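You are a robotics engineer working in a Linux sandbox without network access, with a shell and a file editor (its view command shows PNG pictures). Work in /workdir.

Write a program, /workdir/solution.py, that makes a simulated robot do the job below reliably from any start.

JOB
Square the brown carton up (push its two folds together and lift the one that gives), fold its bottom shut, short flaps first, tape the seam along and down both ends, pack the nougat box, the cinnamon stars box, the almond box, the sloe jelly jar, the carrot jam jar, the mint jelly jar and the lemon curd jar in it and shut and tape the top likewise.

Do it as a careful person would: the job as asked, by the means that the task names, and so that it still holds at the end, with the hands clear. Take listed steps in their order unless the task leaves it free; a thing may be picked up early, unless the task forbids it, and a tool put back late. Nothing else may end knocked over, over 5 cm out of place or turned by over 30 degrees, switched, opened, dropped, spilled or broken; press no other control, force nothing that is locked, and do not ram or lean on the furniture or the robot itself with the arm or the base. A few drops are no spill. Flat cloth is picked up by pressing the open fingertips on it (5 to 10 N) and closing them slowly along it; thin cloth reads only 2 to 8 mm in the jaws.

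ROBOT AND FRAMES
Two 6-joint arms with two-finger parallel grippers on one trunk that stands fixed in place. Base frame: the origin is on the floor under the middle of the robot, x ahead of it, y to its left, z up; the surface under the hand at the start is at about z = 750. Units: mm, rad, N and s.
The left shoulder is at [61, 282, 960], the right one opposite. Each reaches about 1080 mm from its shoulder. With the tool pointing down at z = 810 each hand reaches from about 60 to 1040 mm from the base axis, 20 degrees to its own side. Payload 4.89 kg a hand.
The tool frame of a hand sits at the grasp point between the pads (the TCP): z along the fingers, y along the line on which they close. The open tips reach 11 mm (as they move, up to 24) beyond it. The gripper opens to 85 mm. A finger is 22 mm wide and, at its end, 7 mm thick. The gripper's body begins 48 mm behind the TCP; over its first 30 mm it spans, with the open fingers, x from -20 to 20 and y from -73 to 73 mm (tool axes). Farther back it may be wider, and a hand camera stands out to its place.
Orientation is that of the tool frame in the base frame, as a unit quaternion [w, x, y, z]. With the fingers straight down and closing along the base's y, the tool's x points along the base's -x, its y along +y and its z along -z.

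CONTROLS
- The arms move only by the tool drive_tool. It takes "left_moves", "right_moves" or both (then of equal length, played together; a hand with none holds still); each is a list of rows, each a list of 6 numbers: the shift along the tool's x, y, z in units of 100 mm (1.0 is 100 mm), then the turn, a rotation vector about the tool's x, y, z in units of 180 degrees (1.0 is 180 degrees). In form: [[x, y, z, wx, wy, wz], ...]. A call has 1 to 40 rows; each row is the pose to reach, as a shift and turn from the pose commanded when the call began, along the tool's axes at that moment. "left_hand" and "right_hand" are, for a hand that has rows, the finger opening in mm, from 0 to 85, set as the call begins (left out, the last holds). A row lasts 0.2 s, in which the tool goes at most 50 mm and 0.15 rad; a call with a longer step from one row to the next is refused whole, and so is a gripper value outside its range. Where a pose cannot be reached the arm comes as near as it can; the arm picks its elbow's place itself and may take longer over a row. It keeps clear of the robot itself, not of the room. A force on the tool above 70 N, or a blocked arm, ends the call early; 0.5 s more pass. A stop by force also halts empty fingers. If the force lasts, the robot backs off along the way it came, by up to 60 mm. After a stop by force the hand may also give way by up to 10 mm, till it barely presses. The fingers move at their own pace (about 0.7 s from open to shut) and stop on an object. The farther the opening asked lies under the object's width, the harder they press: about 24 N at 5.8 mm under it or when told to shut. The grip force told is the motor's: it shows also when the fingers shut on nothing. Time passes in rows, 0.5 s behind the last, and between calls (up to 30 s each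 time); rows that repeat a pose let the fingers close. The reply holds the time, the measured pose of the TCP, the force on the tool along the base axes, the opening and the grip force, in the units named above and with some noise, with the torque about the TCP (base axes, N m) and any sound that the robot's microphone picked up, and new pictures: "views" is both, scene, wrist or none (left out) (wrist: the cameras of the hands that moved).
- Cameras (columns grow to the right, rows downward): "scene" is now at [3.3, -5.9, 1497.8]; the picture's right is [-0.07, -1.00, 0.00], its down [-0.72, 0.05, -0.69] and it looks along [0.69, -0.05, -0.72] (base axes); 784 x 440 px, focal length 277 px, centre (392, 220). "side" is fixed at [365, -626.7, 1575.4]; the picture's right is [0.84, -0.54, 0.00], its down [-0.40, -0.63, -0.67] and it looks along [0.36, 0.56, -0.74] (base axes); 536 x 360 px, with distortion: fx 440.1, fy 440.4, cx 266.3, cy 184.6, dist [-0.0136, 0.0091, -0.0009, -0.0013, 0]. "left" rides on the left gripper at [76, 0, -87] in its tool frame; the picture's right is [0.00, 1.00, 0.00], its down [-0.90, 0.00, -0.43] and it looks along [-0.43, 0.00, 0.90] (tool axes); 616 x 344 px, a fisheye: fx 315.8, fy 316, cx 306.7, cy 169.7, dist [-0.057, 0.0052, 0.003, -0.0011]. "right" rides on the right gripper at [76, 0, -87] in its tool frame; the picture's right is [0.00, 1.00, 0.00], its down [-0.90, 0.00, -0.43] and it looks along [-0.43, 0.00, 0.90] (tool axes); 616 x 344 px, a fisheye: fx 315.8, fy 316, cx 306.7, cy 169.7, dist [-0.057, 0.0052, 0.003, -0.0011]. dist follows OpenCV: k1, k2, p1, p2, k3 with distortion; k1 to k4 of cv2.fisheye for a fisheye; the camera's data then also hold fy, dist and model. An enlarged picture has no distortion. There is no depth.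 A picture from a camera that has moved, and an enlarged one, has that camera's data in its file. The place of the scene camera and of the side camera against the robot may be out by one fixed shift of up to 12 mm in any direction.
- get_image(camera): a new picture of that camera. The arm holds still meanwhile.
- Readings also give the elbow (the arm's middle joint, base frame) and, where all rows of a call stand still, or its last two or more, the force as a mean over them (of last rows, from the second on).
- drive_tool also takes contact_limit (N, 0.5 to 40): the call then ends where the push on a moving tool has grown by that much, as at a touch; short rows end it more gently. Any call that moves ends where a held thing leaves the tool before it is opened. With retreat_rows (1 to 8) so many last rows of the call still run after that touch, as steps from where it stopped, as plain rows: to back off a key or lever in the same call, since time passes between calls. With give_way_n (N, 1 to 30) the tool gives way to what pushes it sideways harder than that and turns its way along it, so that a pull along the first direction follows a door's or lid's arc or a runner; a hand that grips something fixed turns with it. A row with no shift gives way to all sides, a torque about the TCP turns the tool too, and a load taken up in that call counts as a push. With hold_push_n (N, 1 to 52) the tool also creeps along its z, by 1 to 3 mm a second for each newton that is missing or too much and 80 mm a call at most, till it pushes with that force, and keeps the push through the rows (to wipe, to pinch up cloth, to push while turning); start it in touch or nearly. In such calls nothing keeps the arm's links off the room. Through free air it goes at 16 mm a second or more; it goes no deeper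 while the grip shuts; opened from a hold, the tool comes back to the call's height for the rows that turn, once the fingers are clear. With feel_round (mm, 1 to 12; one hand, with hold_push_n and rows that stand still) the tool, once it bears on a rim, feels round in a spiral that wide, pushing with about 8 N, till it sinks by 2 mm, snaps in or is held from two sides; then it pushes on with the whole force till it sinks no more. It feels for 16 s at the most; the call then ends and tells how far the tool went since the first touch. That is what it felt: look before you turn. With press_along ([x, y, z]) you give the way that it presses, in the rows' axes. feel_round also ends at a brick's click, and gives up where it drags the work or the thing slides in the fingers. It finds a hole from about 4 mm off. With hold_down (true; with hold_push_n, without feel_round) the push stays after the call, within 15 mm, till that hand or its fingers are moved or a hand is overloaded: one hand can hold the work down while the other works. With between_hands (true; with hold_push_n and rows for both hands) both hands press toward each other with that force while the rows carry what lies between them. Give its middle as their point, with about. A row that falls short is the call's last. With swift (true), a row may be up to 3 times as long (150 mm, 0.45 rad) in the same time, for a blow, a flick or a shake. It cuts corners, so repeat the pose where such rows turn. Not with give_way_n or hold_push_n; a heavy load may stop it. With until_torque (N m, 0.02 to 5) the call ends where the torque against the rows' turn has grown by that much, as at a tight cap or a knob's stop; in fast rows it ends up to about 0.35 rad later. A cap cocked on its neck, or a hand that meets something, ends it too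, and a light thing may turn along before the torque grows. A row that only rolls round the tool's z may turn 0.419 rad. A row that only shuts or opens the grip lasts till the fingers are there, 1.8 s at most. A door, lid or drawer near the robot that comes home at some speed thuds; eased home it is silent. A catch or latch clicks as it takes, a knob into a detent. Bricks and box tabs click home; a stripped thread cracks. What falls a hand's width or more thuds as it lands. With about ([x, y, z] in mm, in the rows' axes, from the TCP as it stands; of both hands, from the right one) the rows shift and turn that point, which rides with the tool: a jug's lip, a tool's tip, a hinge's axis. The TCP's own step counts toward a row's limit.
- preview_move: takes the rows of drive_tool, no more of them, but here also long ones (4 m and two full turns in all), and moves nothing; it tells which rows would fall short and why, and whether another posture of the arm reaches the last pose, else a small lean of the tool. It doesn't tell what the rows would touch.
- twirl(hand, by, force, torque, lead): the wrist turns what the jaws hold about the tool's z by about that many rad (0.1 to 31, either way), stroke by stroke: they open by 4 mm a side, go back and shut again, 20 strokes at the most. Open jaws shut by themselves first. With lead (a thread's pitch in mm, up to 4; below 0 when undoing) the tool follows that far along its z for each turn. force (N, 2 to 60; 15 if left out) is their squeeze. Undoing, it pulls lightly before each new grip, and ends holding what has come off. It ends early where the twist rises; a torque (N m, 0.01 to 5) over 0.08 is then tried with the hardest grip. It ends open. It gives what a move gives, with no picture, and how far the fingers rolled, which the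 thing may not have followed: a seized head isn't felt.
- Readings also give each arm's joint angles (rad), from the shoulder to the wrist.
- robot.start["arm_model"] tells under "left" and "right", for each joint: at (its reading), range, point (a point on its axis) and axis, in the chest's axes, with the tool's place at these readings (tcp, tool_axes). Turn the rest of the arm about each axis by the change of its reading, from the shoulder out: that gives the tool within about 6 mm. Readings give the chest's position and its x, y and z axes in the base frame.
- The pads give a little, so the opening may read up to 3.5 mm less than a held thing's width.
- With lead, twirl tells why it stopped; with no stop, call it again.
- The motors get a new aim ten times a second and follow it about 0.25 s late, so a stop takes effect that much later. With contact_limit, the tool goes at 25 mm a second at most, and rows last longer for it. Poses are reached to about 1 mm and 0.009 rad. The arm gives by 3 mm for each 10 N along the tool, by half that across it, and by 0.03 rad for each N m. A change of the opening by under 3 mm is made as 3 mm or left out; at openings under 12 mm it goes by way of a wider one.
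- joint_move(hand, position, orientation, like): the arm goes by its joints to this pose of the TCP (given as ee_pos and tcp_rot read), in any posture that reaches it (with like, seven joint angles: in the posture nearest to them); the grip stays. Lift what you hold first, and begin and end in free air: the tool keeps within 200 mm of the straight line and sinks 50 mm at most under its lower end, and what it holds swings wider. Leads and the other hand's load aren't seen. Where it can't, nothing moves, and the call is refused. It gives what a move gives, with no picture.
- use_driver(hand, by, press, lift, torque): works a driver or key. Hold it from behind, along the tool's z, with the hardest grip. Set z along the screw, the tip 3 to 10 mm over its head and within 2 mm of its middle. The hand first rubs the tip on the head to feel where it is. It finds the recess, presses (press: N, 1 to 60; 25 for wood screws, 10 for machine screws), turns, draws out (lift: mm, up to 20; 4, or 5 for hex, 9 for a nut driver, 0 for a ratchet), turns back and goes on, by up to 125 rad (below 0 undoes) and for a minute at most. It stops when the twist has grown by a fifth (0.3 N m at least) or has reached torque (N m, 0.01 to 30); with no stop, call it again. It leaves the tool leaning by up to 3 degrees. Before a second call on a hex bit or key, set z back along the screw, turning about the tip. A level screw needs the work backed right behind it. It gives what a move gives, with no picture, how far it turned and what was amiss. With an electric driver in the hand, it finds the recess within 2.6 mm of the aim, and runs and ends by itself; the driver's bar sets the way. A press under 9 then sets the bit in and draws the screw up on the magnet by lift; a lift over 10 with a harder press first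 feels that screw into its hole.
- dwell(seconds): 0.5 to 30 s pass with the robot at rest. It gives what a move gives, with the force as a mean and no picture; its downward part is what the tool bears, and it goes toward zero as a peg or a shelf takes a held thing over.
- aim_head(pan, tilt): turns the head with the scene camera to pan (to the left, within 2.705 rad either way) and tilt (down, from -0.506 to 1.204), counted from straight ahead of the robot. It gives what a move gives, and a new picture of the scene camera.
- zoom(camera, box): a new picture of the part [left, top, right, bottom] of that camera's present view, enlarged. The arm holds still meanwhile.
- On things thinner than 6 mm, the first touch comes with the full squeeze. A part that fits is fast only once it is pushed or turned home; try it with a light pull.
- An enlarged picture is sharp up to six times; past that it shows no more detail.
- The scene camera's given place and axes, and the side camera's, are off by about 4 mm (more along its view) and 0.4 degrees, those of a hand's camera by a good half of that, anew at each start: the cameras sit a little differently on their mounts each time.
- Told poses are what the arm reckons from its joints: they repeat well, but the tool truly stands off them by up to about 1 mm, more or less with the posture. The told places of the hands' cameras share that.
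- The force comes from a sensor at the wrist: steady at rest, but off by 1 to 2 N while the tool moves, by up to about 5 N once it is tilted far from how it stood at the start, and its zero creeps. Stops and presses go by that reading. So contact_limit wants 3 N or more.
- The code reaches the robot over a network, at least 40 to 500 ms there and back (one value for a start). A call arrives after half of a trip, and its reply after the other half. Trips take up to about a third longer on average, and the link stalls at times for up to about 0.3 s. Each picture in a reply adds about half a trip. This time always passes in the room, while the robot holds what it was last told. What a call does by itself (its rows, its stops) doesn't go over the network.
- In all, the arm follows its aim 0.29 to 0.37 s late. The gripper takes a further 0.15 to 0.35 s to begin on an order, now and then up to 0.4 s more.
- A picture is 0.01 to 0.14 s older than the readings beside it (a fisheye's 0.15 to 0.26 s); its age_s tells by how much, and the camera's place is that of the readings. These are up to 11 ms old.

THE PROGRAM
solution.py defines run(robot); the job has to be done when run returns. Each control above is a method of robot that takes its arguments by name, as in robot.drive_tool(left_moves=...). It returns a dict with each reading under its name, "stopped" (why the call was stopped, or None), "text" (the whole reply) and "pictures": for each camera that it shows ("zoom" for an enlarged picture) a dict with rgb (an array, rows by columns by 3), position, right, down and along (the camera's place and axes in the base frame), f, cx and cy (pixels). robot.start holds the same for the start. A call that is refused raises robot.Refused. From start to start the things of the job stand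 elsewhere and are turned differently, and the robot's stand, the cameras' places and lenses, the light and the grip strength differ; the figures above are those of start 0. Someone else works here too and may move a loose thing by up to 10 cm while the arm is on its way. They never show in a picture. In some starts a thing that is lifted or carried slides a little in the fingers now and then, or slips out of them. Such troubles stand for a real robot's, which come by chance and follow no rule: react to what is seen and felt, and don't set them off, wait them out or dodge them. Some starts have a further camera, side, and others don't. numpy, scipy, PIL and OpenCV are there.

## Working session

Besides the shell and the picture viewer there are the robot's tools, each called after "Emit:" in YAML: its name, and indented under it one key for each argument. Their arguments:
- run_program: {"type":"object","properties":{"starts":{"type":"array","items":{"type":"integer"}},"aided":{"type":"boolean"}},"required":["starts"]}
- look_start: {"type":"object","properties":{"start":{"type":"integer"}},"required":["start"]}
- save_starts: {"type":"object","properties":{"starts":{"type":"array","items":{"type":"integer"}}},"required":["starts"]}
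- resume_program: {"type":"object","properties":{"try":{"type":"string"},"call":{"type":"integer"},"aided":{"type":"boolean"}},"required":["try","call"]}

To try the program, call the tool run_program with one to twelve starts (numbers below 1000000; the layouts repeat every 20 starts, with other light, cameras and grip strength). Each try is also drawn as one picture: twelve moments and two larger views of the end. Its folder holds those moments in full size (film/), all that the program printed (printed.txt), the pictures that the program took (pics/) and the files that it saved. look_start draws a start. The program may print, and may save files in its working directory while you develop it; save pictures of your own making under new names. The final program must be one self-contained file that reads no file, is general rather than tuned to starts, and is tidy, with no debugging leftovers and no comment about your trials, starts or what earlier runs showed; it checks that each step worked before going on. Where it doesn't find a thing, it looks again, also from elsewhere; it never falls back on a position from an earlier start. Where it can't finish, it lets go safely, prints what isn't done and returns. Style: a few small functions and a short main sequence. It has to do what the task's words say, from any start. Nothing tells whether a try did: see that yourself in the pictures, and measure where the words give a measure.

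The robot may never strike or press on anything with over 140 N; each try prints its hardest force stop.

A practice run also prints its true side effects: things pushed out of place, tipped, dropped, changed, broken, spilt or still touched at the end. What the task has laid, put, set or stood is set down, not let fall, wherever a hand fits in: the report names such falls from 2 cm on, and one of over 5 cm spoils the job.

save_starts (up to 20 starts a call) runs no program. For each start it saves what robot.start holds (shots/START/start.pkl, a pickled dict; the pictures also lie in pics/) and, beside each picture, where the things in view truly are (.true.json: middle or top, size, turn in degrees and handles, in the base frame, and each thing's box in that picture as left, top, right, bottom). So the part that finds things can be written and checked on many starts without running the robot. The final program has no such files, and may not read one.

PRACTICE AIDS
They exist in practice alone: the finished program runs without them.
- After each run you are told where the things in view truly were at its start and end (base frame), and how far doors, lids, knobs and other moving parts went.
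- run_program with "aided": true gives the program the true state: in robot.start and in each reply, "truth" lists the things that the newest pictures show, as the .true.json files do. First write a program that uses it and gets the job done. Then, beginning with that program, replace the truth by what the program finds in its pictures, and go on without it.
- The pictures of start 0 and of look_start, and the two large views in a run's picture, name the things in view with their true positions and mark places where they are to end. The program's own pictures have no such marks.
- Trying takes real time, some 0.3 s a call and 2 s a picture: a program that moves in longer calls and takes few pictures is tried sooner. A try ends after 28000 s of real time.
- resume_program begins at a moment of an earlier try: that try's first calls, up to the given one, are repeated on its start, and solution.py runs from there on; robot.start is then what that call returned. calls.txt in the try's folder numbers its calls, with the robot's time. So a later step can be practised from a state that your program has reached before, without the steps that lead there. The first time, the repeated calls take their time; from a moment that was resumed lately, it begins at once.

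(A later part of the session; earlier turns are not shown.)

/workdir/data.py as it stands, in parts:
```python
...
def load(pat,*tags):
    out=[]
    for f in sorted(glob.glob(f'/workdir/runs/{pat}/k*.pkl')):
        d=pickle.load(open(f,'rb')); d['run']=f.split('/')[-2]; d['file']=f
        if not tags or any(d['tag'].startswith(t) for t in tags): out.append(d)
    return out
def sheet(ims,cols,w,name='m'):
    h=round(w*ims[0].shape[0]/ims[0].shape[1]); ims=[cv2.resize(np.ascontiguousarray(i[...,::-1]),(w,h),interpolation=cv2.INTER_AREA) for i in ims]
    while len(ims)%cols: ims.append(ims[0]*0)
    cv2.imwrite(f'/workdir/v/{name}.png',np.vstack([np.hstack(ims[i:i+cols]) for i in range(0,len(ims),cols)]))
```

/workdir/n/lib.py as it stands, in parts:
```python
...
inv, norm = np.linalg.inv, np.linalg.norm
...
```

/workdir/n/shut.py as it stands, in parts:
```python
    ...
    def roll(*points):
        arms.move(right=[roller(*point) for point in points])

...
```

```bash
cd /workdir; for s in 41 52; do echo "#### $s"; sed -n '/== pick nougat/,/== pick almond/p' runs/035_start$s/log.txt | cut -c1-200; done; echo "#### 55";  sed -n '/== pick nougat/,/== pick cinn/p' runs/035_start55/log.txt | cut -c1-200; echo "### 49"; sed -n '/== pick almond/,+5p' runs/035_start49/log.txt | cut -c1-200; sed -n 48,56p runs/035_start43/calls.txt | cut -c1-300
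```

```text
#### 41
== pick nougat box #31 t50 w296
  #32 t52 R7 [687.9 -366.3 931.4] F[-0.2 -0.4 0.4] w77.5 g0.1 
   top nougat wrist q63 [711.9 -376.0 822.0] err [-1.1 -0.0 y-0.3]
  #35 t55 R5 [712.4 -375.9 823.5] F[0.1 -0.6 1.0] w77.5 g0.0 
  #36 t57 R3 [712.3 -375.9 823.6] F[0.1 -0.8 1.1] w61.2 g1.8 
  #39 t63 R21 [707.1 61.3 922.2] F[0.2 -0.1 -0.5] w60.7 g2.0 
   #39 ~ nougat box [713.0, -376.0, 792.0] -> [707.0, 62.0, 891.0] yaw 180.0 tilt 0
  #42 t69 R20 [711.7 -376.1 843.7] F[0.1 -0.2 -0.3] w60.7 g1.4 
   #42 ~ nougat box [707.0, 62.0, 891.0] -> [713.0, -376.0, 812.0] yaw 77.0 tilt 0
  #46 t72 R1 [711.8 -375.7 823.0] F[-0.1 -0.8 1.7] w61.2 g2.1 
   #46 ~ nougat box [713.0, -376.0, 812.0] -> [712.0, -376.0, 792.0] yaw 77.0 tilt 0
  #47 t74 R3 [712.1 -375.9 822.9] F[0.1 -0.9 0.4] w73.9 g0.0 
  #48 t75 R5 [711.3 -375.7 1014.9] F[0.0 -0.1 0.0] w73.9 g0.1 
== pick cinnamon stars box #48 t75 w432
  #49 t77 R8 [676.5 -369.3 929.4] F[0.1 0.3 1.3] w77.3 g0.1 
   top cinnam wrist q74 [646.4 -380.7 822.0] err [-0.6 -0.7 y-0.1]
  #52 t80 R5 [646.9 -378.5 829.8] F[-2.5 5.0 17.0] w79.7 g7.6 
   #52 ~ cinnamon stars box [647.0, -380.0, 792.0] -> [614.0, -333.0, 790.0] yaw 108.0 tilt 1
  #53 t82 R3 [646.9 -379.9 825.1] F[-0.1 0.6 5.6] w61.9 g1.5 
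   #53 ~ cinnamon stars box [614.0, -333.0, 790.0] -> [618.0, -341.0, 797.0] yaw 99.0 tilt 13
  #56 t87 R17 [705.7 -31.6 921.8] F[-0.2 -0.1 1.5] w59.5 g0.0 
   #56 ~ cinnamon stars box [618.0, -341.0, 797.0] -> [617.0, -335.0, 792.0] yaw 99.0 tilt 0
  #59 t92 R16 [647.1 -380.1 843.6] F[-0.4 0.1 1.0] w59.5 g0.1 
  #63 t95 R1 [646.9 -380.9 841.0] F[-0.1 0.1 1.8] w59.5 g0.4 ["stopped in row 1 (right hand): the force on the tool changed by as much as was asked; the commanded pose now lies on the row's line, as f
  #64 t96 R3 [646.9 -380.9 841.3] F[0.2 0.4 0.3] w74.4 g0.1 
  #65 t98 R5 [646.1 -380.4 1013.9] F[-0.2 0.7 0.3] w74.4 g0.0 
== pick almond box #65 t98 w541
#### 52
== pick nougat box #30 t54 w275
  #31 t57 R10 [697.0 -422.6 928.7] F[-0.2 2.0 -0.7] w77.6 g0.1 
   top nougat wrist q75 [666.3 -417.2 822.0] err [-0.7 0.8 y-0.6]
  #34 t60 R5 [666.2 -417.0 823.8] F[0.3 1.5 -0.3] w77.6 g0.1 
   #34 ~ nougat box [667.0, -418.0, 792.0] -> [722.0, -347.0, 792.0] yaw -102.0 tilt 0
  #35 t62 R3 [666.3 -417.0 824.0] F[0.2 1.6 -0.3] w60.5 g0.1 
Trouble: the fingers missed the nougat box
  #36 t64 L3 [540.3 360.1 1129.9] F[-0.1 -0.6 -0.4] w75.3 g0.0 R3 [666.3 -417.0 824.0] F[0.1 1.8 -0.5] w70.6 g0.0 
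  #37 t65 L1 [540.4 360.1 1159.6] F[1.0 -0.1 -0.2] w75.3 g0.1 R1 [675.5 -419.1 852.8] F[-0.2 1.6 -1.9] w70.6 g0.0 
  #38 t68 L13 [540.6 360.0 1130.0] F[0.5 -0.4 0.2] w75.3 g0.0 R13 [540.1 -319.4 1129.7] F[-0.1 -0.3 -0.7] w70.6 g0.0 
  #39 t71 R11 [699.5 -424.5 928.8] F[-0.3 1.4 -1.9] w77.6 g0.1 
   top nougat wrist q21 None
   top nougat wrist q68 [721.8 -345.0 822.0] err [-0.2 2.0 y-0.1]
  #42 t74 R2 [699.4 -423.9 1019.3] F[0.1 1.6 -1.9] w77.6 g0.1 
  #43 t76 R6 [699.9 -339.3 931.3] F[0.0 -2.1 1.3] w77.6 g0.0 
   top nougat wrist q55 [720.7 -346.4 822.0] err [-1.3 0.6 y-0.4]
  #46 t79 R5 [721.0 -346.6 824.2] F[0.5 -2.1 1.4] w77.6 g0.0 
  #47 t81 R3 [720.9 -346.7 824.3] F[0.2 -2.3 2.4] w61.2 g1.4 
  #50 t88 R21 [607.0 62.1 921.7] F[-0.1 0.4 -0.2] w61.2 g2.1 
   #50 ~ nougat box [722.0, -347.0, 792.0] -> [607.0, 63.0, 889.0] yaw 0.0 tilt 0
  #53 t94 R20 [721.1 -346.6 843.8] F[0.0 -1.6 -0.4] w61.2 g1.6 
   #53 ~ nougat box [607.0, 63.0, 889.0] -> [722.0, -347.0, 811.0] yaw -103.0 tilt 0
  #57 t98 R1 [720.4 -347.0 823.5] F[0.3 -1.6 3.2] w61.2 g2.0 
   #57 ~ nougat box [722.0, -347.0, 811.0] -> [722.0, -347.0, 792.0] yaw -103.0 tilt 0
  #58 t99 R3 [720.4 -346.9 822.4] F[0.0 -1.9 1.4] w74.1 g0.1 
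  #59 t101 R5 [720.3 -346.5 1014.3] F[-0.6 -1.6 -0.1] w74.1 g0.1 
== pick cinnamon stars box #59 t101 w518
  #60 t103 R6 [554.0 -401.9 932.1] F[-0.4 -1.6 1.7] w77.2 g0.0 
   top cinnam wrist q60 [576.1 -413.5 822.0] err [-1.9 1.5 y-0.2]
  #63 t107 R5 [576.7 -413.2 823.9] F[-0.5 -1.6 0.9] w77.2 g0.0 
  #64 t109 R3 [576.4 -413.1 823.9] F[0.1 -2.1 1.0] w63.6 g0.0 ['stopped in row 3 (right hand): the held thing left the tool; the commanded pose is now the measured one']
  #65 t110 R1 [576.4 -413.1 824.0] F[-0.3 -1.8 1.2] w60.5 g2.7 
  #68 t116 R17 [606.7 -30.4 921.7] F[0.4 -0.6 0.3] w60.5 g2.5 
   #68 ~ cinnamon stars box [578.0, -415.0, 792.0] -> [606.0, -33.0, 889.0] yaw 0.0 tilt 0
  #71 t121 R16 [576.0 -413.5 844.3] F[-0.4 -2.0 0.3] w60.5 g2.5 
   #71 ~ cinnamon stars box [606.0, -33.0, 889.0] -> [578.0, -415.0, 812.0] yaw 64.0 tilt 0
  #75 t125 R1 [576.0 -413.6 823.2] F[0.1 -1.4 3.5] w60.5 g3.4 
   #75 ~ cinnamon stars box [578.0, -415.0, 812.0] -> [578.0, -415.0, 792.0] yaw 64.0 tilt 0
  #76 t126 R3 [576.2 -413.6 822.2] F[0.3 -1.2 0.9] w74.5 g0.1 
  #77 t128 R5 [575.6 -413.4 1014.1] F[-0.1 -2.1 0.5] w74.5 g0.0 
== pick almond box #77 t128 w659
#### 55
== pick nougat box #30 t56 w295
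  #31 t61 R14 [566.1 -350.0 928.4] F[0.6 0.3 0.0] w77.5 g0.0 
   top nougat wrist q65 [557.5 -320.9 822.0] err [-0.5 -0.9 y0.6]
  #34 t64 R5 [556.7 -321.3 824.2] F[-0.1 -0.2 0.1] w77.5 g0.0 
  #35 t66 R3 [557.8 -321.4 824.4] F[0.0 -0.4 0.6] w61.2 g1.0 
Trouble: the fingers missed the nougat box
  #36 t68 L3 [539.9 359.4 1129.5] F[-0.8 -0.2 -0.1] w75.2 g0.0 R3 [557.8 -321.4 824.3] F[0.0 -0.3 0.2] w71.3 g0.1 
  #37 t69 L1 [540.2 359.4 1159.7] F[-0.1 -0.1 0.0] w75.2 g0.1 R1 [560.6 -329.4 852.9] F[-0.4 -0.5 -0.4] w71.3 g0.1 
  #38 t74 L20 [540.3 359.3 1129.8] F[-0.3 -0.2 0.3] w75.2 g0.1 R20 [540.3 -319.8 1130.4] F[-0.5 -0.2 -0.6] w71.3 g0.0 
  #39 t79 R18 [569.6 -353.1 929.2] F[0.0 0.2 0.4] w77.3 g0.0 
   top nougat wrist q67 [556.9 -321.2 822.0] err [-0.1 -1.2 y-0.4]
  #42 t82 R5 [556.7 -321.1 823.9] F[-0.2 -0.1 0.4] w77.3 g0.0 
  #43 t84 R3 [556.7 -321.2 824.1] F[-0.3 0.1 0.2] w63.9 g0.0 ['stopped in row 3 (right hand): the held thing left the tool; the commanded pose is now the measured one']
  #44 t86 R1 [556.7 -321.3 824.1] F[-0.2 0.0 0.4] w61.2 g1.3 
  #47 t92 R17 [556.4 109.4 921.8] F[-0.3 -0.4 -0.6] w61.2 g1.0 
   #47 ~ nougat box [558.0, -320.0, 792.0] -> [556.0, 110.0, 890.0] yaw 0.0 tilt 0
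  #50 t97 R16 [557.1 -321.4 844.1] F[-0.5 0.0 0.1] w61.2 g1.1 
   #50 ~ nougat box [556.0, 110.0, 890.0] -> [557.0, -321.0, 812.0] yaw 21.0 tilt 0
  #54 t101 R1 [556.9 -321.1 822.9] F[0.3 0.0 1.4] w61.6 g1.6 
   #54 ~ nougat box [557.0, -321.0, 812.0] -> [557.0, -321.0, 792.0] yaw 21.0 tilt 0
  #55 t103 R3 [556.9 -321.1 822.7] F[0.1 -0.1 0.4] w74.3 g0.2 
  #56 t105 R5 [556.5 -321.4 1014.1] F[-0.3 -0.1 -0.6] w74.3 g0.2 
== pick cinnamon stars box #56 t105 w541
### 49
== pick almond box #64 t103 w565
  #65 t106 R7 [746.6 -386.4 934.3] F[0.2 0.6 1.0] w77.1 g0.0 
   top almond wrist q61 [749.1 -387.5 822.0] err [0.1 1.5 y0.0]
  #68 t109 R5 [750.3 -386.3 829.5] F[-0.3 4.2 11.6] w80.0 g5.9 
   #68 ~ almond box [749.0, -389.0, 792.0] -> [753.0, -359.0, 790.0] yaw 70.0 tilt 0
  #69 t112 R3 [749.9 -386.9 826.1] F[0.9 1.9 6.0] w61.2 g3.0 
48 98.2 s drive_tool
49 99.6 s dwell
50 100.1 s get_image
51 102.5 s drive_tool
52 104.8 s drive_tool
53 106.1 s drive_tool
54 108.1 s drive_tool
55 109.4 s drive_tool
56 112.8 s drive_tool
```

```bash
cd /workdir; python3 - <<'E'
import pickle,glob
for s in (43,):
    for f in sorted(glob.glob(f'runs/035_start{s}/k*.pkl')):
        k=pickle.load(open(f,'rb'))
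        t=k['known'].get('cinnamon stars box'); print(f[-8:],k['cam'],k['tag'],t['centre'],t['size'],t['yaw'],t['tilt'],{a:b for a,b in t.items() if a not in('name','centre','size','yaw','tilt')})
for s in (40,45,46,50,53,57):
    f=sorted(glob.glob(f'runs/035_start{s}/k*.pkl'))[-1]
    k=pickle.load(open(f,'rb'))
    print(s,[(n[:4],t['size']) for n,t in k['known'].items() if n.endswith('box')])
E
cat data.py; cat runs/035_start43/printed.txt | head; ls runs/035_start43/film
```

```text
k002.pkl zoom set the cameras [653.0, -330.0, 792.0] [62.0, 34.0, 60.0] -90.0 0 {'foot_top_z': [762.0, 822.0]}
k003.pkl zoom set the cameras [653.0, -330.0, 792.0] [62.0, 34.0, 60.0] -90.0 0 {'foot_top_z': [762.0, 822.0]}
k006.pkl left set the cameras [653.0, -330.0, 792.0] [62.0, 34.0, 60.0] -90.0 0 {'foot_top_z': [762.0, 822.0]}
k008.pkl right set the cameras [653.0, -330.0, 792.0] [62.0, 34.0, 60.0] -90.0 0 {'foot_top_z': [762.0, 822.0]}
k011.pkl left set the cameras [653.0, -330.0, 792.0] [62.0, 34.0, 60.0] -90.0 0 {'foot_top_z': [762.0, 822.0]}
k013.pkl right set the cameras [653.0, -330.0, 792.0] [62.0, 34.0, 60.0] -90.0 0 {'foot_top_z': [762.0, 822.0]}
k015.pkl zoom set the cameras [653.0, -330.0, 792.0] [62.0, 34.0, 60.0] -90.0 0 {'foot_top_z': [762.0, 822.0]}
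k016.pkl zoom find the things [653.0, -330.0, 792.0] [62.0, 34.0, 60.0] -90.0 0 {'foot_top_z': [762.0, 822.0]}
k017.pkl zoom find the things [653.0, -330.0, 792.0] [62.0, 34.0, 60.0] -90.0 0 {'foot_top_z': [762.0, 822.0]}
k020.pkl right gun [653.0, -330.0, 792.0] [62.0, 34.0, 60.0] -90.0 0 {'foot_top_z': [762.0, 822.0]}
k024.pkl zoom gun [653.0, -330.0, 792.0] [62.0, 34.0, 60.0] -90.0 0 {'foot_top_z': [762.0, 822.0]}
k026.pkl zoom gun [653.0, -330.0, 792.0] [62.0, 34.0, 60.0] -90.0 0 {'foot_top_z': [762.0, 822.0]}
k030.pkl zoom gun [653.0, -330.0, 792.0] [62.0, 34.0, 60.0] -90.0 0 {'foot_top_z': [762.0, 822.0]}
k033.pkl right pick nougat box [653.0, -330.0, 792.0] [62.0, 34.0, 60.0] -90.0 0 {'foot_top_z': [762.0, 822.0]}
k037.pkl right pick nougat box [653.0, -330.0, 792.0] [62.0, 34.0, 60.0] -90.0 0 {'foot_top_z': [762.0, 822.0]}
k040.pkl right pick nougat box [653.0, -330.0, 792.0] [62.0, 34.0, 60.0] -90.0 0 {'foot_top_z': [762.0, 822.0]}
k043.pkl right pick nougat box [653.0, -330.0, 792.0] [62.0, 34.0, 60.0] -90.0 0 {'foot_top_z': [762.0, 822.0]}
k044.pkl zoom pick nougat box [653.0, -330.0, 792.0] [62.0, 34.0, 60.0] -90.0 0 {'foot_top_z': [762.0, 822.0]}
k050.pkl right pick cinnamon stars box [653.0, -330.0, 792.0] [62.0, 34.0, 60.0] -90.0 0 {'foot_top_z': [762.0, 822.0]}
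k059.pkl right pick cinnamon stars box [653.0, -331.0, 792.0] [62.0, 34.0, 60.0] -90.0 0 {'foot_top_z': [762.0, 822.0]}
k067.pkl right pick cinnamon stars box [580.0, -304.0, 792.0] [62.0, 34.0, 60.0] -68.0 0 {'foot_top_z': [762.0, 822.0]}
40 [('noug', [62.0, 34.0, 60.0]), ('cinn', [62.0, 34.0, 60.0]), ('almo', [62.0, 34.0, 60.0])]
45 [('noug', [62.0, 34.0, 60.0]), ('cinn', [62.0, 34.0, 60.0]), ('almo', [62.0, 34.0, 60.0])]
46 [('noug', [62.0, 34.0, 60.0]), ('cinn', [62.0, 34.0, 60.0]), ('almo', [62.0, 34.0, 60.0])]
50 [('noug', [62.0, 34.0, 60.0]), ('cinn', [62.0, 34.0, 60.0]), ('almo', [62.0, 34.0, 60.0])]
53 [('noug', [62.0, 34.0, 60.0]), ('cinn', [62.0, 34.0, 60.0]), ('almo', [62.0, 34.0, 60.0])]
57 [('noug', [62.0, 34.0, 60.0]), ('cinn', [62.0, 34.0, 60.0]), ('almo', [62.0, 34.0, 60.0])]
import pickle,glob,cv2,numpy as np
def load(pat,*tags):
    out=[]
    for f in sorted(glob.glob(f'/workdir/runs/{pat}/k*.pkl')):
        d=pickle.load(open(f,'rb')); d['run']=f.split('/')[-2]; d['file']=f
        if not tags or any(d['tag'].startswith(t) for t in tags): out.append(d)
    return out
def sheet(ims,cols,w,name='m'):
    h=round(w*ims[0].shape[0]/ims[0].shape[1]); ims=[cv2.resize(np.ascontiguousarray(i[...,::-1]),(w,h),interpolation=cv2.INTER_AREA) for i in ims]
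    while len(ims)%cols: ims.append(ims[0]*0)
    cv2.imwrite(f'/workdir/v/{name}.png',np.vstack([np.hstack(ims[i:i+cols]) for i in range(0,len(ims),cols)]))
00_0s.png
01_21s.png
02_40s.png
03_45s.png
04_59s.png
05_73s.png
06_86s.png
07_98s.png
08_113s.png
09_120s.png
10_136s.png
11_145s.png
```

```bash
cd /workdir; python3 - <<'E'
from data import *
import pickle
fs=[('43',50),('43',59),('43',67),('43',37),('45',37),('45',54),('45',71),('45',89),('45',106),('41',55),('49',71),('45',40)]
ims=[pickle.load(open(f'runs/035_start{s}/k{n:03d}.pkl','rb'))['pic']['rgb'] for s,n in fs]
sheet(ims,3,616)
E
```

```text
(no output)
```

View /workdir/v/m.png

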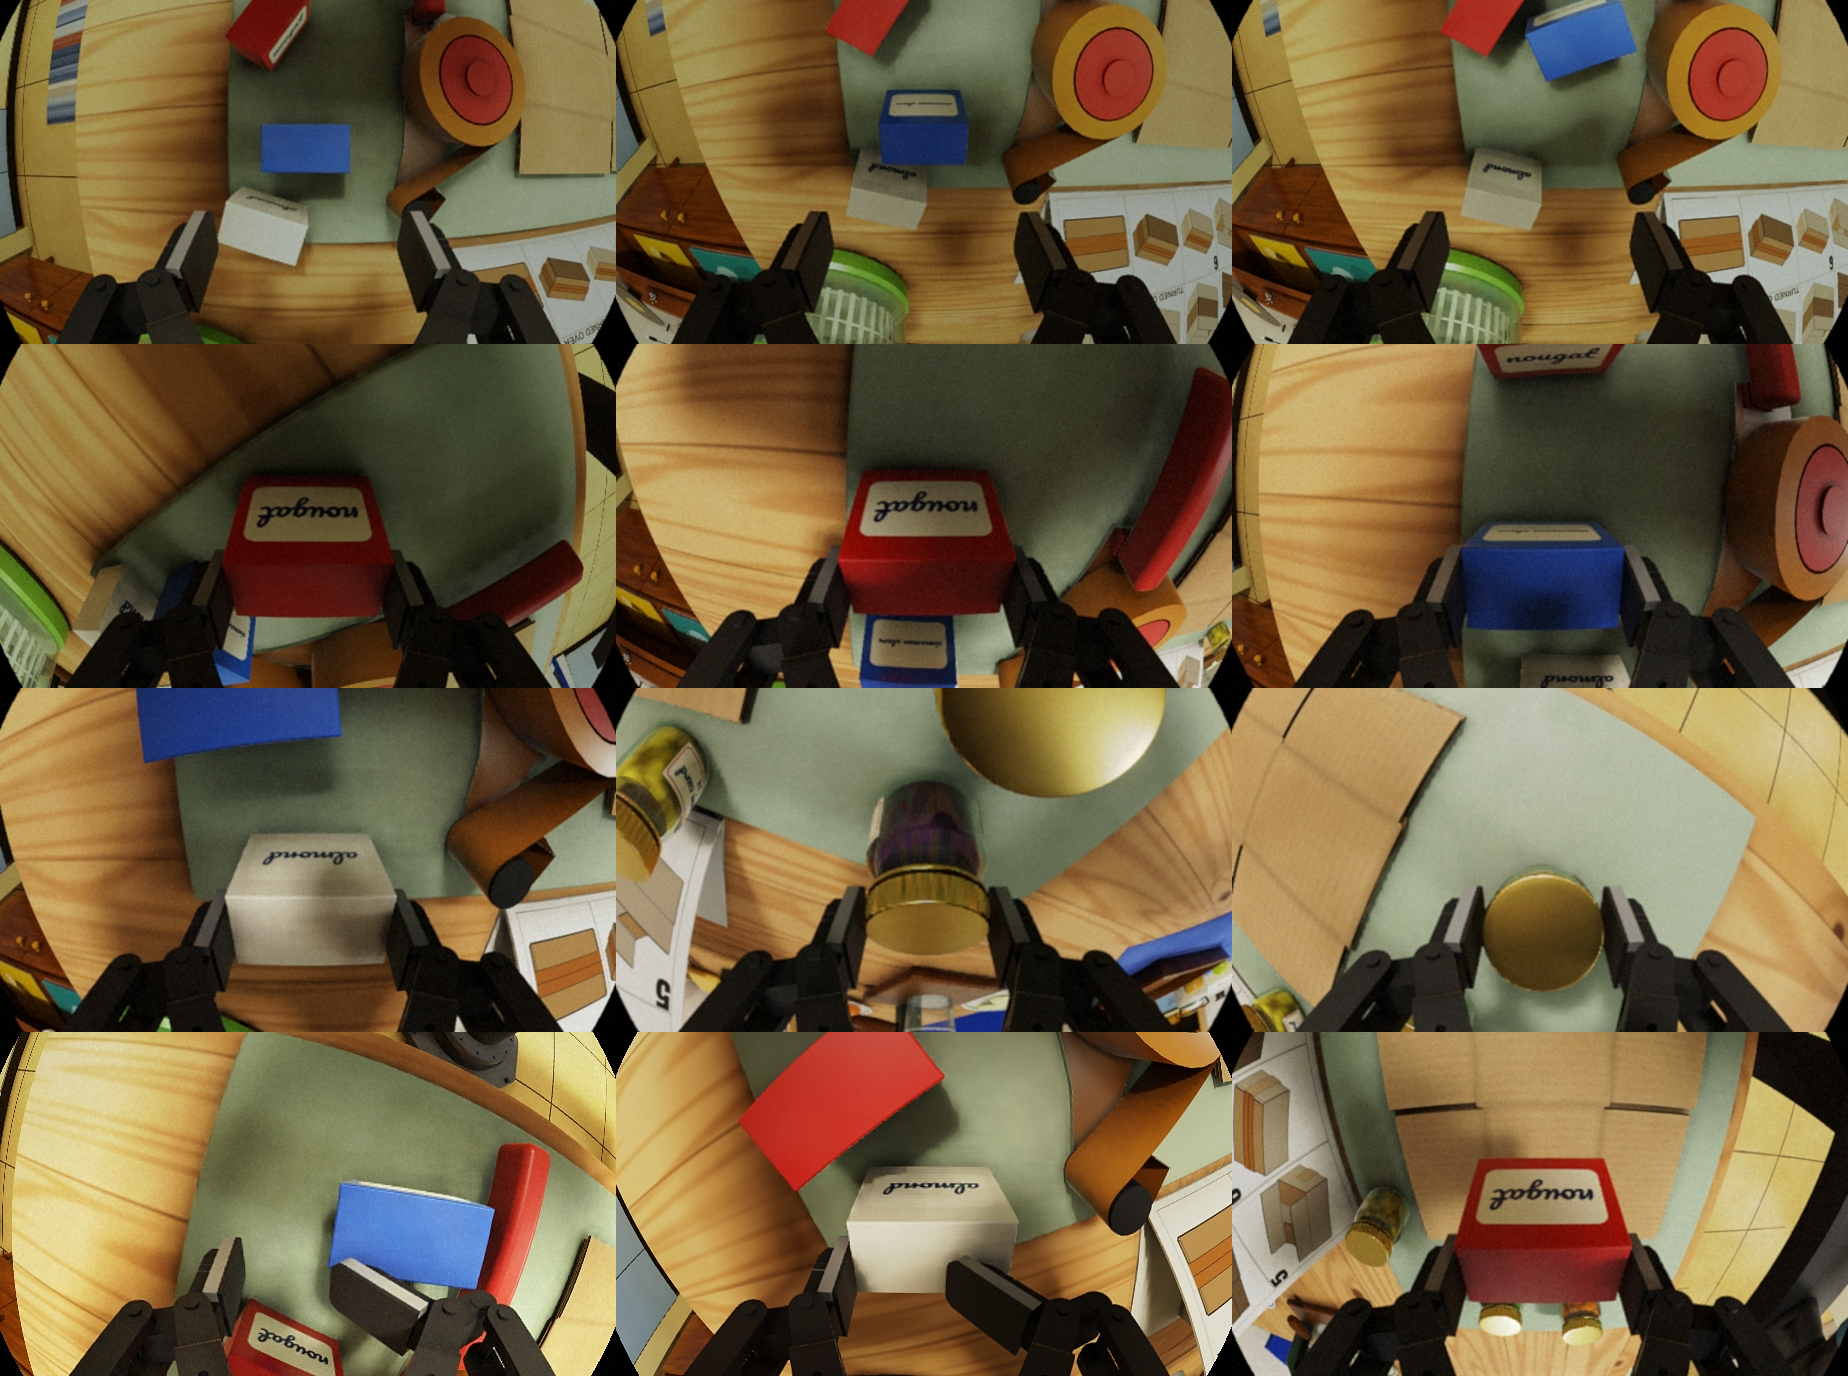

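```bash
cd /workdir; python3 - <<'E'
from data import *
from scipy.spatial.transform import Rotation as R
import collections
for run in sorted(glob.glob('runs/035_*')):
    D=load(run[5:],'pick'); out=[]
    by=collections.OrderedDict()
    for d in D:
        if d['cam'] in('left','right'): by.setdefault(d['tag'][5:],[]).append(d)
    for n,ds in by.items():
        s=''
        for d in ds:
            p,q,w=d['hand'][d['cam']]; t=d['known'][n]
            o=np.array(t['centre'])-p
            if np.linalg.norm(o)<60:
                M=R.from_quat(np.roll(q,-1)).as_matrix(); y=M[:,1]; x=np.cross(y,[0,0,1])
                s+=' (%.0f,%.0f,%.0f t%d)'%(o@x,o@y,o[2]+(32 if 'box' in n else 34),t['tilt'])
        out.append(n[:4]+s)
    print(run[9:]); print('   '+'\n   '.join(out))
E
```

```text
start40
   noug (3,1,-0 t0) (2,1,0 t0) (3,1,-0 t0) (3,0,-0 t0) (2,1,-1 t0)
   cinn (1,1,-1 t0) (1,-1,-3 t1) (1,-0,-3 t1)
   almo (-0,1,-0 t0) (-0,-0,-1 t0) (0,0,-0 t0)
   sloe (-1,0,-0 t0) (-1,0,0 t0) (-2,-0,0 t0)
   carr (0,1,-0 t0) (0,0,-0 t0) (1,1,-1 t0)
   mint (-0,-0,0 t0) (-0,-0,0 t1) (-0,0,0 t0)
   lemo (-1,-0,-0 t0) (-1,1,-0 t0) (0,-0,-6 t2)
start41
   noug (1,-0,0 t0) (0,0,1 t0) (1,0,0 t0)
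   cinn (-16,46,4 t13)
   almo (1,-0,-1 t0) (0,0,-0 t0) (0,-0,-1 t0)
   sloe (1,-0,0 t0) (0,0,0 t0) (1,-0,-1 t0)
   carr (1,0,0 t0) (1,-0,-0 t0) (1,0,0 t0)
   mint (1,-0,-0 t0) (0,-1,0 t0) (1,-0,-1 t0)
   lemo (1,-0,0 t0) (1,-0,-0 t0) (0,-0,-0 t1)
start43
   noug (1,1,-1 t0) (2,1,-1 t0) (1,0,-1 t0)
   cinn
start45
   noug (1,-0,-0 t0) (0,-0,0 t0) (1,0,-0 t0)
   cinn (0,0,-0 t0) (-0,-0,0 t0) (0,-0,0 t0)
   almo (0,0,-0 t0) (1,0,-0 t0) (0,0,0 t0)
   sloe (1,0,0 t0) (1,0,0 t0) (2,1,-0 t0)
   carr (0,1,-0 t0) (-0,-0,-3 t1) (-0,0,-3 t1)
   mint (-1,0,-0 t0) (-0,0,-0 t0) (-0,0,0 t0)
   lemo (-2,-0,0 t0) (-1,1,-2 t1) (-2,0,-2 t1)
start46
   noug (1,0,-0 t0) (-0,0,-0 t2) (1,1,-1 t1)
   cinn (1,0,-0 t0) (1,0,-0 t0) (1,-0,-0 t0)
   almo (2,-0,-0 t0) (1,-1,0 t0) (2,-1,0 t0)
   sloe (2,-1,0 t0) (2,0,1 t0) (2,-1,0 t0)
   carr (3,-0,0 t0) (3,-0,1 t0) (3,-1,0 t0)
   mint (3,-1,-0 t0) (3,-0,0 t0) (1,0,0 t0)
   lemo (1,0,0 t0) (2,-0,1 t0) (1,-0,0 t0)
start47
   noug (-1,-0,0 t0) (-1,1,0 t0) (-1,-0,0 t0)
   cinn (2,-0,-0 t0) (2,0,-0 t0) (2,-0,-0 t0)
start49
   noug (2,-1,-2 t0) (3,-1,-2 t2) (2,-1,-2 t2)
   cinn (3,-0,-0 t0) (3,1,-0 t0) (3,-0,-0 t0)
   almo (-7,4,-3 t0) (1,-1,-0 t0) (1,0,0 t0) (1,-1,-0 t0)
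   sloe (-2,-0,0 t0) (-2,-1,-0 t0) (-1,-1,1 t0)
   carr (-3,-1,-0 t0) (-3,-1,-2 t2) (-2,-0,-2 t2)
   mint (-1,-0,0 t0) (-0,-0,-3 t1) (0,-0,-3 t1)
   lemo (0,-1,0 t0)
start50
   noug (1,0,-1 t0) (-0,0,-1 t2) (1,-0,-1 t2)
   cinn (1,0,0 t0) (1,0,-0 t0) (1,-0,-0 t0)
   almo (1,0,-0 t0) (-0,0,0 t0) (1,-1,-1 t0)
   sloe (-2,1,0 t0) (-2,0,0 t0) (-2,0,-0 t0)
   carr (-2,-0,-0 t0) (-1,-0,-0 t0) (-1,1,-1 t0)
   mint (-2,0,-0 t0) (-1,-0,-0 t0) (-1,0,-0 t0)
   lemo (-1,0,-0 t0) (-1,-0,0 t0) (-1,0,0 t0)
start52
   noug (1,0,-0 t0) (1,0,-1 t0) (1,-0,0 t0)
   cinn (3,0,0 t0) (2,0,0 t0) (3,-0,-0 t0)
   almo (1,1,-0 t0) (-0,0,-8 t1) (-0,-0,-14 t1)
   sloe (0,0,0 t0) (0,1,-0 t0) (-0,0,-0 t1)
   carr (0,-1,0 t0) (0,-0,1 t0) (0,-1,0 t1)
   mint (-0,0,0 t0) (-0,1,0 t0) (0,0,1 t0)
   lemo (1,0,0 t0) (0,0,-1 t0) (1,0,0 t0)
start53
   noug (-0,0,-0 t0) (-0,-1,0 t1) (-1,0,-1 t1)
   cinn (1,-0,0 t0) (1,0,0 t0) (1,0,0 t0)
   almo (1,-0,0 t0) (1,-0,0 t0) (1,0,0 t0)
   sloe (-0,0,-0 t0) (0,-0,-0 t0) (-0,-0,0 t0) (1,0,-0 t0)
   carr (0,0,0 t0) (1,0,0 t0) (1,-0,0 t0)
   mint (1,-0,0 t0) (1,-0,0 t0) (1,0,-0 t0)
   lemo (2,-0,0 t0) (2,0,0 t0) (2,-0,-0 t0)
start55
   noug (-1,-1,-0 t0) (-1,0,-0 t0) (-0,-0,-0 t0)
   cinn (0,-0,0 t0) (1,0,0 t0) (0,0,1 t0)
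   almo (0,0,-0 t0) (-0,0,-0 t0) (-0,-0,-1 t0)
   sloe (-1,-0,0 t0) (-2,0,-0 t0) (-2,-0,0 t0)
   carr (1,0,-1 t0) (0,-0,-0 t0) (0,0,-1 t0)
   mint (-0,0,-0 t0) (0,1,0 t0) (0,0,0 t0)
   lemo (-1,0,0 t0) (-1,-1,-0 t0) (-1,-0,0 t0)
start57
   noug (-1,0,-1 t0) (-0,0,-0 t0) (-1,0,-0 t0)
   cinn (0,-0,0 t0) (1,1,0 t0) (0,-0,-0 t0)
   almo (-1,0,-0 t0) (-0,-0,-1 t0) (-0,-0,-0 t0)
   sloe (1,-0,0 t0) (-0,0,-0 t0) (1,1,0 t0)
   carr (0,0,0 t0) (0,0,-0 t0) (-0,0,0 t0)
   mint (-0,-0,0 t0) (1,0,1 t0) (1,0,1 t0)
   lemo (1,1,0 t0) (1,0,0 t0) (1,-0,0 t0)
```

```bash
cd /workdir; python3 - <<'E'
import re,glob,numpy as np,collections
S=collections.defaultdict(list)
for f in sorted(glob.glob('runs/035_*/log.txt')):
    cur=''
    for l in open(f):
        if l.startswith('=='): cur=l[3:7]
        m=re.match(r'   top (\S+) ?\S* +(wrist|scene) q(\d+) \[.*?\] err \[(\S+) (\S+)',l)
        if m and cur!='set ':
            k='box' if m[1] in('nougat','cinnam','almond') else 'gun' if m[1]=='tape' else 'jar'
            e=(float(m[4]),float(m[5].rstrip(']')))
            if np.hypot(*e)<15: S[k,m[2]].append((int(m[3]),*e))
            else: print('false',f,l.strip())
        m=re.match(r'   carton.*err \[(\S+) (\S+) (\S+) (\S+)\] q(\d+)',l)
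        if m and cur!='set ': S['carton','scene'].append((int(m[5]),float(m[1]),float(m[2])))
for k,v in S.items():
    v=np.array(v); print(k,len(v),'q',v[:,0].min(),np.median(v[:,0]),'mean',v[:,1:].mean(0).round(1),'sd',v[:,1:].std(0).round(1),'max',abs(v[:,1:]).max(0))
E
cat tv.py
```

```text
false runs/035_start43/log.txt top cinnam wrist q25 [637.6 -352.3 822.0] err [57.6 -48.3 y-22.0]
false runs/035_start47/log.txt top almond scene q37 [990.8 20.4 822.0] err [443.8 413.4 y23.4]
('carton', 'scene') 12 q 30.0 31.0 mean [ 0.5 -0.2] sd [2.1 1. ] max [3.8 1.9]
('gun', 'scene') 12 q 47.0 54.0 mean [-1.4  0.3] sd [0.6 0.8] max [3.  1.7]
('box', 'scene') 35 q 36.0 45.0 mean [-2.7  1. ] sd [0.9 1.4] max [5.  3.5]
('jar', 'scene') 48 q 30.0 42.0 mean [-0.8 -1.6] sd [1.6 1.5] max [4.6 4.3]
('gun', 'wrist') 12 q 59.0 64.0 mean [-1.3  0.3] sd [0.6 1. ] max [3.2 2.2]
('box', 'wrist') 41 q 49.0 63.0 mean [-0.5 -0.3] sd [0.5 1.2] max [1.9 2.9]
('jar', 'wrist') 41 q 38.0 51.0 mean [-0.1 -0.2] sd [1.1 0.8] max [2.5 2.4]
import time
from data import *
exec(open('n/lib.py').read()); exec(open('n/see.py').read())
np.set_printoptions(precision=1,suppress=True,linewidth=200)
def draw(view,panels,col=(0,255,255)):
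    im=view.camera['rgb'].copy(); P,_=dots(panels); m=view.shows(P[0],panels[0])
    for p in view.pixels(P[0][m]): cv2.circle(im,(round(p.real*8),round(p.imag*8)),10,col,-1,cv2.LINE_AA,3)
    return im
def lying_truth(K):
    a=K.get('brown carton left wall',K.get('brown carton right wall'))['now']; t=K['brown carton inside']; yaw=t['yaw']+90
    c=shift(*t['top'])@turn('z',yaw)@shift(42,-72.5*cos(a))
    return np.array([c[0,3],c[1,3],762,yaw,a,0,0,0,0])
def standing_truth(K,upright=False):
    t=K['brown carton']; psi=(t['yaw']+90)%180-90
    if upright: c=shift(*t['centre'])@turn('z',psi)@shift(y=74.5); return np.array([c[0,3],c[1,3],762,psi,90])
    a=180-K['brown carton back wall']['now']; c=shift(*t['centre'])@turn('z',psi)@shift(72.5*cos(a),72.5*sin(a)+2)
    return np.array([c[0,3],c[1,3],762,psi,a])
OFF={};O30=[0,0,0]
def yaw_of(p): return np.degrees(np.arctan2(p[1,0],p[0,0]))
def calib(run):
    if run.startswith('030'): return np.array(O30)
    if run not in OFF:
        d=load(run,'survey')[0]; v=View(d['pic']); K=d['known']; t=K['red tape gun']
        hub=(shift(*t['centre'])@turn('z',t['yaw'])@[38.4,9.1,24,1])[:3]
        lid=min((np.array([*t['centre'][:2],826.]) for n,t in K.items() if 'jar' in n),key=lambda p:p[0])
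        OFF[run]=camera_offset(v,[find_top(v,GUN,shift(*hub),30,[])[:3,3],find_top(v,JARS[0],shift(*lid),28,[])[:3,3]],[hub,lid])
    return OFF[run]
```

```bash
cd /workdir; cat packopt.py; cat geo.py; cat clr.py | head -60; cat fake2.py
```

```text
import sys,time
exec(open('/workdir/n/lib.py').read())
def hp(w):
    e=13*(w/85)**2;y=w/2;P=[]
    for s in(1,-1):
        for a in(-1,1):
            P+=[(11*a,s*(y+7),24-e),(11*a,s*(y+10),7-e),(11*a,s*(y+14),-13-e),(12*a,s*(y+21),-21-e*.6),(14*a,s*(y+28),-30-.3*e),(14*a,s*(62+13*w/85),-63-27*w/85)]
        P+=[(0,s*(y+7),24-e),(0,s*(y+10),7-e)]
    for s in(1,-1): P+=[(-58,14*s,-85),(-58,14*s,-126),(88.6,17*s,-81),(100.7,17*s,-106)]
    return np.array(P,np.float32)
H=[hp(40)]*3+[hp(48)]*4;ZT=[833]*3+[836]*4;TOP=[830]*3+[834]*4
LOW=[np.where(h[:,2]>-20)[0] for h in H]
BOX=np.array([(a,b) for a in(-31,-15,0,15,31) for b in(-17,17)]+[(-31,0),(31,0)],np.float32)
def sdbox(p,c,n,x,y):
    dx,dy=x-p[:,0:1],y-p[:,1:2];u=np.abs(c*dx+n*dy)-31;v=np.abs(c*dy-n*dx)-17
    return np.hypot(np.maximum(u,0),np.maximum(v,0))+np.minimum(np.maximum(u,v),0)
def terms(P,SL,SS):
    out=[];C=cos(P[:,:,2:3]);N=sin(P[:,:,2:3]);F=[]
    for k in range(7):
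        p=P[:,k];c,n=C[:,k],N[:,k];h=H[k];ct,s=cos(p[:,3:4]),sin(p[:,3:4])
        x,z=-ct*h[:,0]-s*h[:,2],s*h[:,0]-ct*h[:,2]+ZT[k]
        X,Y=c*x-n*h[:,1]+p[:,0:1],n*x+c*h[:,1]+p[:,1:2]
        w=np.minimum((105-np.abs(X)+np.maximum(z-858,0)*np.tan(np.radians(SS))),72.5-np.abs(Y)+np.maximum(z-862,0)*np.tan(np.radians(SL)))
        out.append(np.maximum(w,z-935).min(1))
        if k<3:
            fx,fy=c*BOX[:,0]-n*BOX[:,1]+p[:,0:1],n*BOX[:,0]+c*BOX[:,1]+p[:,1:2];F.append((fx,fy))
            out.append(np.minimum(105-np.abs(fx),72.5-np.abs(fy)).min(1))
        else: out.append(np.minimum(80-np.abs(p[:,0]),47.5-np.abs(p[:,1])))
        X,Y,z=X[:,LOW[k]],Y[:,LOW[k]],z[:,LOW[k]]
        for j in range(k):
            q=P[:,j]
            if j<3:
                d=sdbox(q,C[:,j],N[:,j],X,Y)
                g=sdbox(q,C[:,j],N[:,j],p[:,0:1],p[:,1:2])[:,0]-25 if k>=3 else np.minimum(sdbox(q,C[:,j],N[:,j],*F[k]).min(1),sdbox(p,c,n,*F[j]).min(1))
            else: d=np.hypot(X-q[:,0:1],Y-q[:,1:2])-22;g=np.hypot(*(p-q)[:,:2].T)-50
            out+=[np.maximum(d,z-TOP[j]).min(1)+1,g+1]
    return np.array(out).T
def cost(Vv,T,*a):
    P=Vv.reshape(-1,7,4).astype(np.float32);t=terms(P,*a);m=t.min(1)
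    return T*np.log(np.exp(-(t-m[:,None])/T).sum(1))-m+np.maximum(np.abs(P[:,:,3])-TM,0).sum(1)
def solve(rng,*a):
    M=24
    P=np.zeros((M,7,4))
    for m in range(M):
        spots=[np.array([(0,-42),(0,42),(0,0),(-66,-33),(-66,33),(66,-33),(66,33)],float),np.array([(-70,-34),(-70,34),(-15,36),(-15,-36),(25,0),(70,-36),(70,36)],float),np.array([(-72,0),(72,0),(0,0),(-38,-36),(-38,36),(38,-36),(38,36)],float),np.array([(-60,-35),(0,-35),(60,-35),(-70,33),(-23,33),(23,33),(70,33)],float)][rng.integers(4)]
        if rng.random()<.6: spots=spots[rng.permutation(7)]
        P[m,:,:2]=spots+rng.normal(0,4,(7,2))
        for k in range(7):
            P[m,k,2]=np.degrees(np.arctan2(*P[m,k,1::-1]))+rng.choice([0,180])+rng.normal(0,30);P[m,k,3]=-20*np.sign(cos(P[m,k,2])*P[m,k,0]+sin(P[m,k,2])*P[m,k,1])
    v=P.reshape(M,28);mom=0*v;sc=np.tile([1,1,2,1.5],7)
    for it in range(260):
        T=max(.5,5*.985**it);E=np.eye(28)*.2*sc
        c=cost(np.concatenate([v[:,None],v[:,None]+E],1),T,*a).reshape(M,29);g=(c[:,1:]-c[:,:1])/.2
        mom=.8*mom+g;v=v-mom*sc*T*.9
    m=terms(v.reshape(M,7,4),*a).min(1);i=m.argmax();return m[i],v[i]
TM=30
if __name__=='__main__':
    rng=np.random.default_rng(0)
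    for a in eval(sys.argv[1]):
        t0=time.time();R=[];TM=a[2]
        while time.time()-t0<float(sys.argv[2]): R.append(solve(rng,*a[:2]))
        for m,v in sorted(R,key=lambda e:-e[0])[:2]: print(a,len(R),round(m,1),v.reshape(7,4).round().astype(int).tolist(),flush=True)
import json,numpy as np,cv2
exec(open('/workdir/n/lib.py').read())
def cam(f): 
    c=json.load(open(f[:-4]+'.json' if f.endswith('png') else f)); return c
def ray(c,u,v):
    d=np.array(c['along'])+(u-c['cx'])/c['f']*np.array(c['right'])+(v-c['cy'])/c.get('fy',c['f'])*np.array(c['down']);return np.array(c['position']),d
def hit(c,u,v,frame,axis,val):
    p,d=ray(c,u,v);F=inv(frame);p=(F@[*p,1])[:3];d=F[:3,:3]@d
    return (p+d*(val-p[axis])/d[axis]).round(1)
"clearance of the hand spheres to carton panels along recorded rows"
import numpy as np
exec(open('/workdir/n/lib.py').read())
def panels(frame,angle=90,bot=(0,0,0,0),top=(0,0,0,0)):
    "frame: tube centre, x toward the top end, y along the long walls. order: left short, right short, upper long, lower long"
    out={}
    W={'ls':shift(0,105,0)@turn('x',90-angle)@turn('x',-90),'rs':shift(0,-105,0)@turn('x',90-angle)@turn('x',90),
       'ul':shift(0,-72.5*cos(angle),72.5*sin(angle)),'ll':shift(0,72.5*cos(angle),-72.5*sin(angle))@turn('x',180)}
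    for i,(k,P) in enumerate(W.items()):
        P=frame@P@shift(z=2);hw,hl=(72.5,44) if 's' in k else (105,48)
        out[k]=(P,np.array([hl,hw,2]))
        out[k+'B']=(P@shift(-hl)@turn('y',-bot[i])@shift(-37),np.array([37,hw-1,2]))
        out[k+'T']=(P@shift(hl)@turn('y',top[i])@shift(37),np.array([37,hw-1,2]))
    return out
def handpts(w):
    "surface points of the gripper, tool frame"
    e=13*(w/85)**2;y=w/2;P=[]
    def box(x0,x1,y0,y1,z0,z1,n=3): P.extend((a,b,c) for a in np.linspace(x0,x1,n) for b in np.linspace(y0,y1,n) for c in np.linspace(z0,z1,n+1))
    for s in(1,-1):
        for z,t in((24,7),(14,9),(0,11),(-13,14)): box(-11,11,s*y,s*(y+t),z-e,z-e,3)
        a=np.array([y+28,-30-e*.3]);b=np.array([62+13*w/85,-63-27*w/85])
        for f in np.linspace(0,1,6): q=a+(b-a)*f;box(-14,14,s*(q[0]-12),s*q[0],q[1],q[1],3)
        box(-12,12,s*(y+5),s*(y+21),-21-e*.6,-21-e*.6)
    box(-19,19,-40,40,-100,-48,4)
    P.extend((39*np.cos(t),39*np.sin(t),z) for t in np.arange(0,6.28,.4) for z in range(-200,-100,14))
    box(-58,-31,-14,14,-126,-85)
    C=turn('y',-25.5)
    P.extend((shift(76,0,-87)@C@[a,b,c,1])[:3] for a in(-14,0,14) for b in(-17,0,17) for c in(0,-14,-28))
    return np.unique(np.array(P,float).round(1),axis=0)
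def clear(pose,w,PN):
    H=handpts(w);X=np.c_[H,np.ones(len(H))]@pose.T;best=(1e9,)
    for k,(P,half) in PN.items():
        d=np.abs((X@inv(P).T)[:,:3])-half;d=np.linalg.norm(np.maximum(d,0),axis=1)+np.minimum(d.max(1),0)
        i=d.argmin()
        if d[i]<best[0]: best=(round(float(d[i]),1),k,H[i].tolist())
    return best
"kinematic dry run of the whole job with perfect eyes"
import sys,runpy
G=runpy.run_path('/workdir/fake.py'); globals().update({k:v for k,v in G.items() if not k.startswith('__')})
def go(n):
    F=Fake(n); M={}
    src=open('/workdir/solution.py').read().replace("if abs(missing) < 5:","if 1:").replace("gap -= 0.22 * missing","gap = -4")
    exec(src,M); shift,turn=M['shift'],M['turn']
    M['require']=lambda *a:None; M['taped']=lambda *a:True; M['Arms'].press_down=lambda *a:None
    def bear(arms,pose,normal,depth,give): arms.move(right=[pose(depth)]*2); return depth
    M['bear_on']=bear
    E=M['Eyes']; E.scene=lambda *a:None; E.confirm=lambda *a:True; E.hand=lambda *a:None
    def fc(s,*st): s.state=st[0]; s.angle=st[0][1]; return True
    E.find_carton=fc
    def survey(arms,eyes):
        arms.park('left','right'); eyes.carton=eyes.home=shift(*(V(655,64.5,762)+F.o))
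        eyes.things={k:shift(*t['centre'][:2],826 if 'jar' in k else 822)@turn('z',t['yaw']) for k,t in F.T.items() if 'jar' in k or 'box' in k}
        eyes.things['tape gun']=shift(*(V(696,-193,815)+F.o))@turn('z',3)
    M['survey']=survey; M['refit_top']=lambda view,name,pose,*a:pose; M['camera_error']=lambda *a:0
    F.start['text']=''; F.start['stopped']=None
    arms=M['Arms'](F); eyes=E(arms); import io,contextlib
    for name,step in M['STEPS']:
        if name=='find the things': step=survey
        if name.startswith('pack'): F.obs.pop(name[9:])
        if name.startswith('tape'): roll=F.obs.pop('roll')
        if name=='open the top': c=eyes.carton[:3,3]
        b=io.StringIO(); n0=F.n
        with contextlib.redirect_stdout(b): step(arms,eyes)
        if name.startswith('tape'): F.obs['roll']=roll
        for l in b.getvalue().splitlines(): print(n,name,'@%d'%n0,l.replace('  !! ','').replace('array','')[:170])
    print(n,'time %.0f'%F.t,'calls',F.n)
for n in sys.argv[1:]: go(int(n))
```

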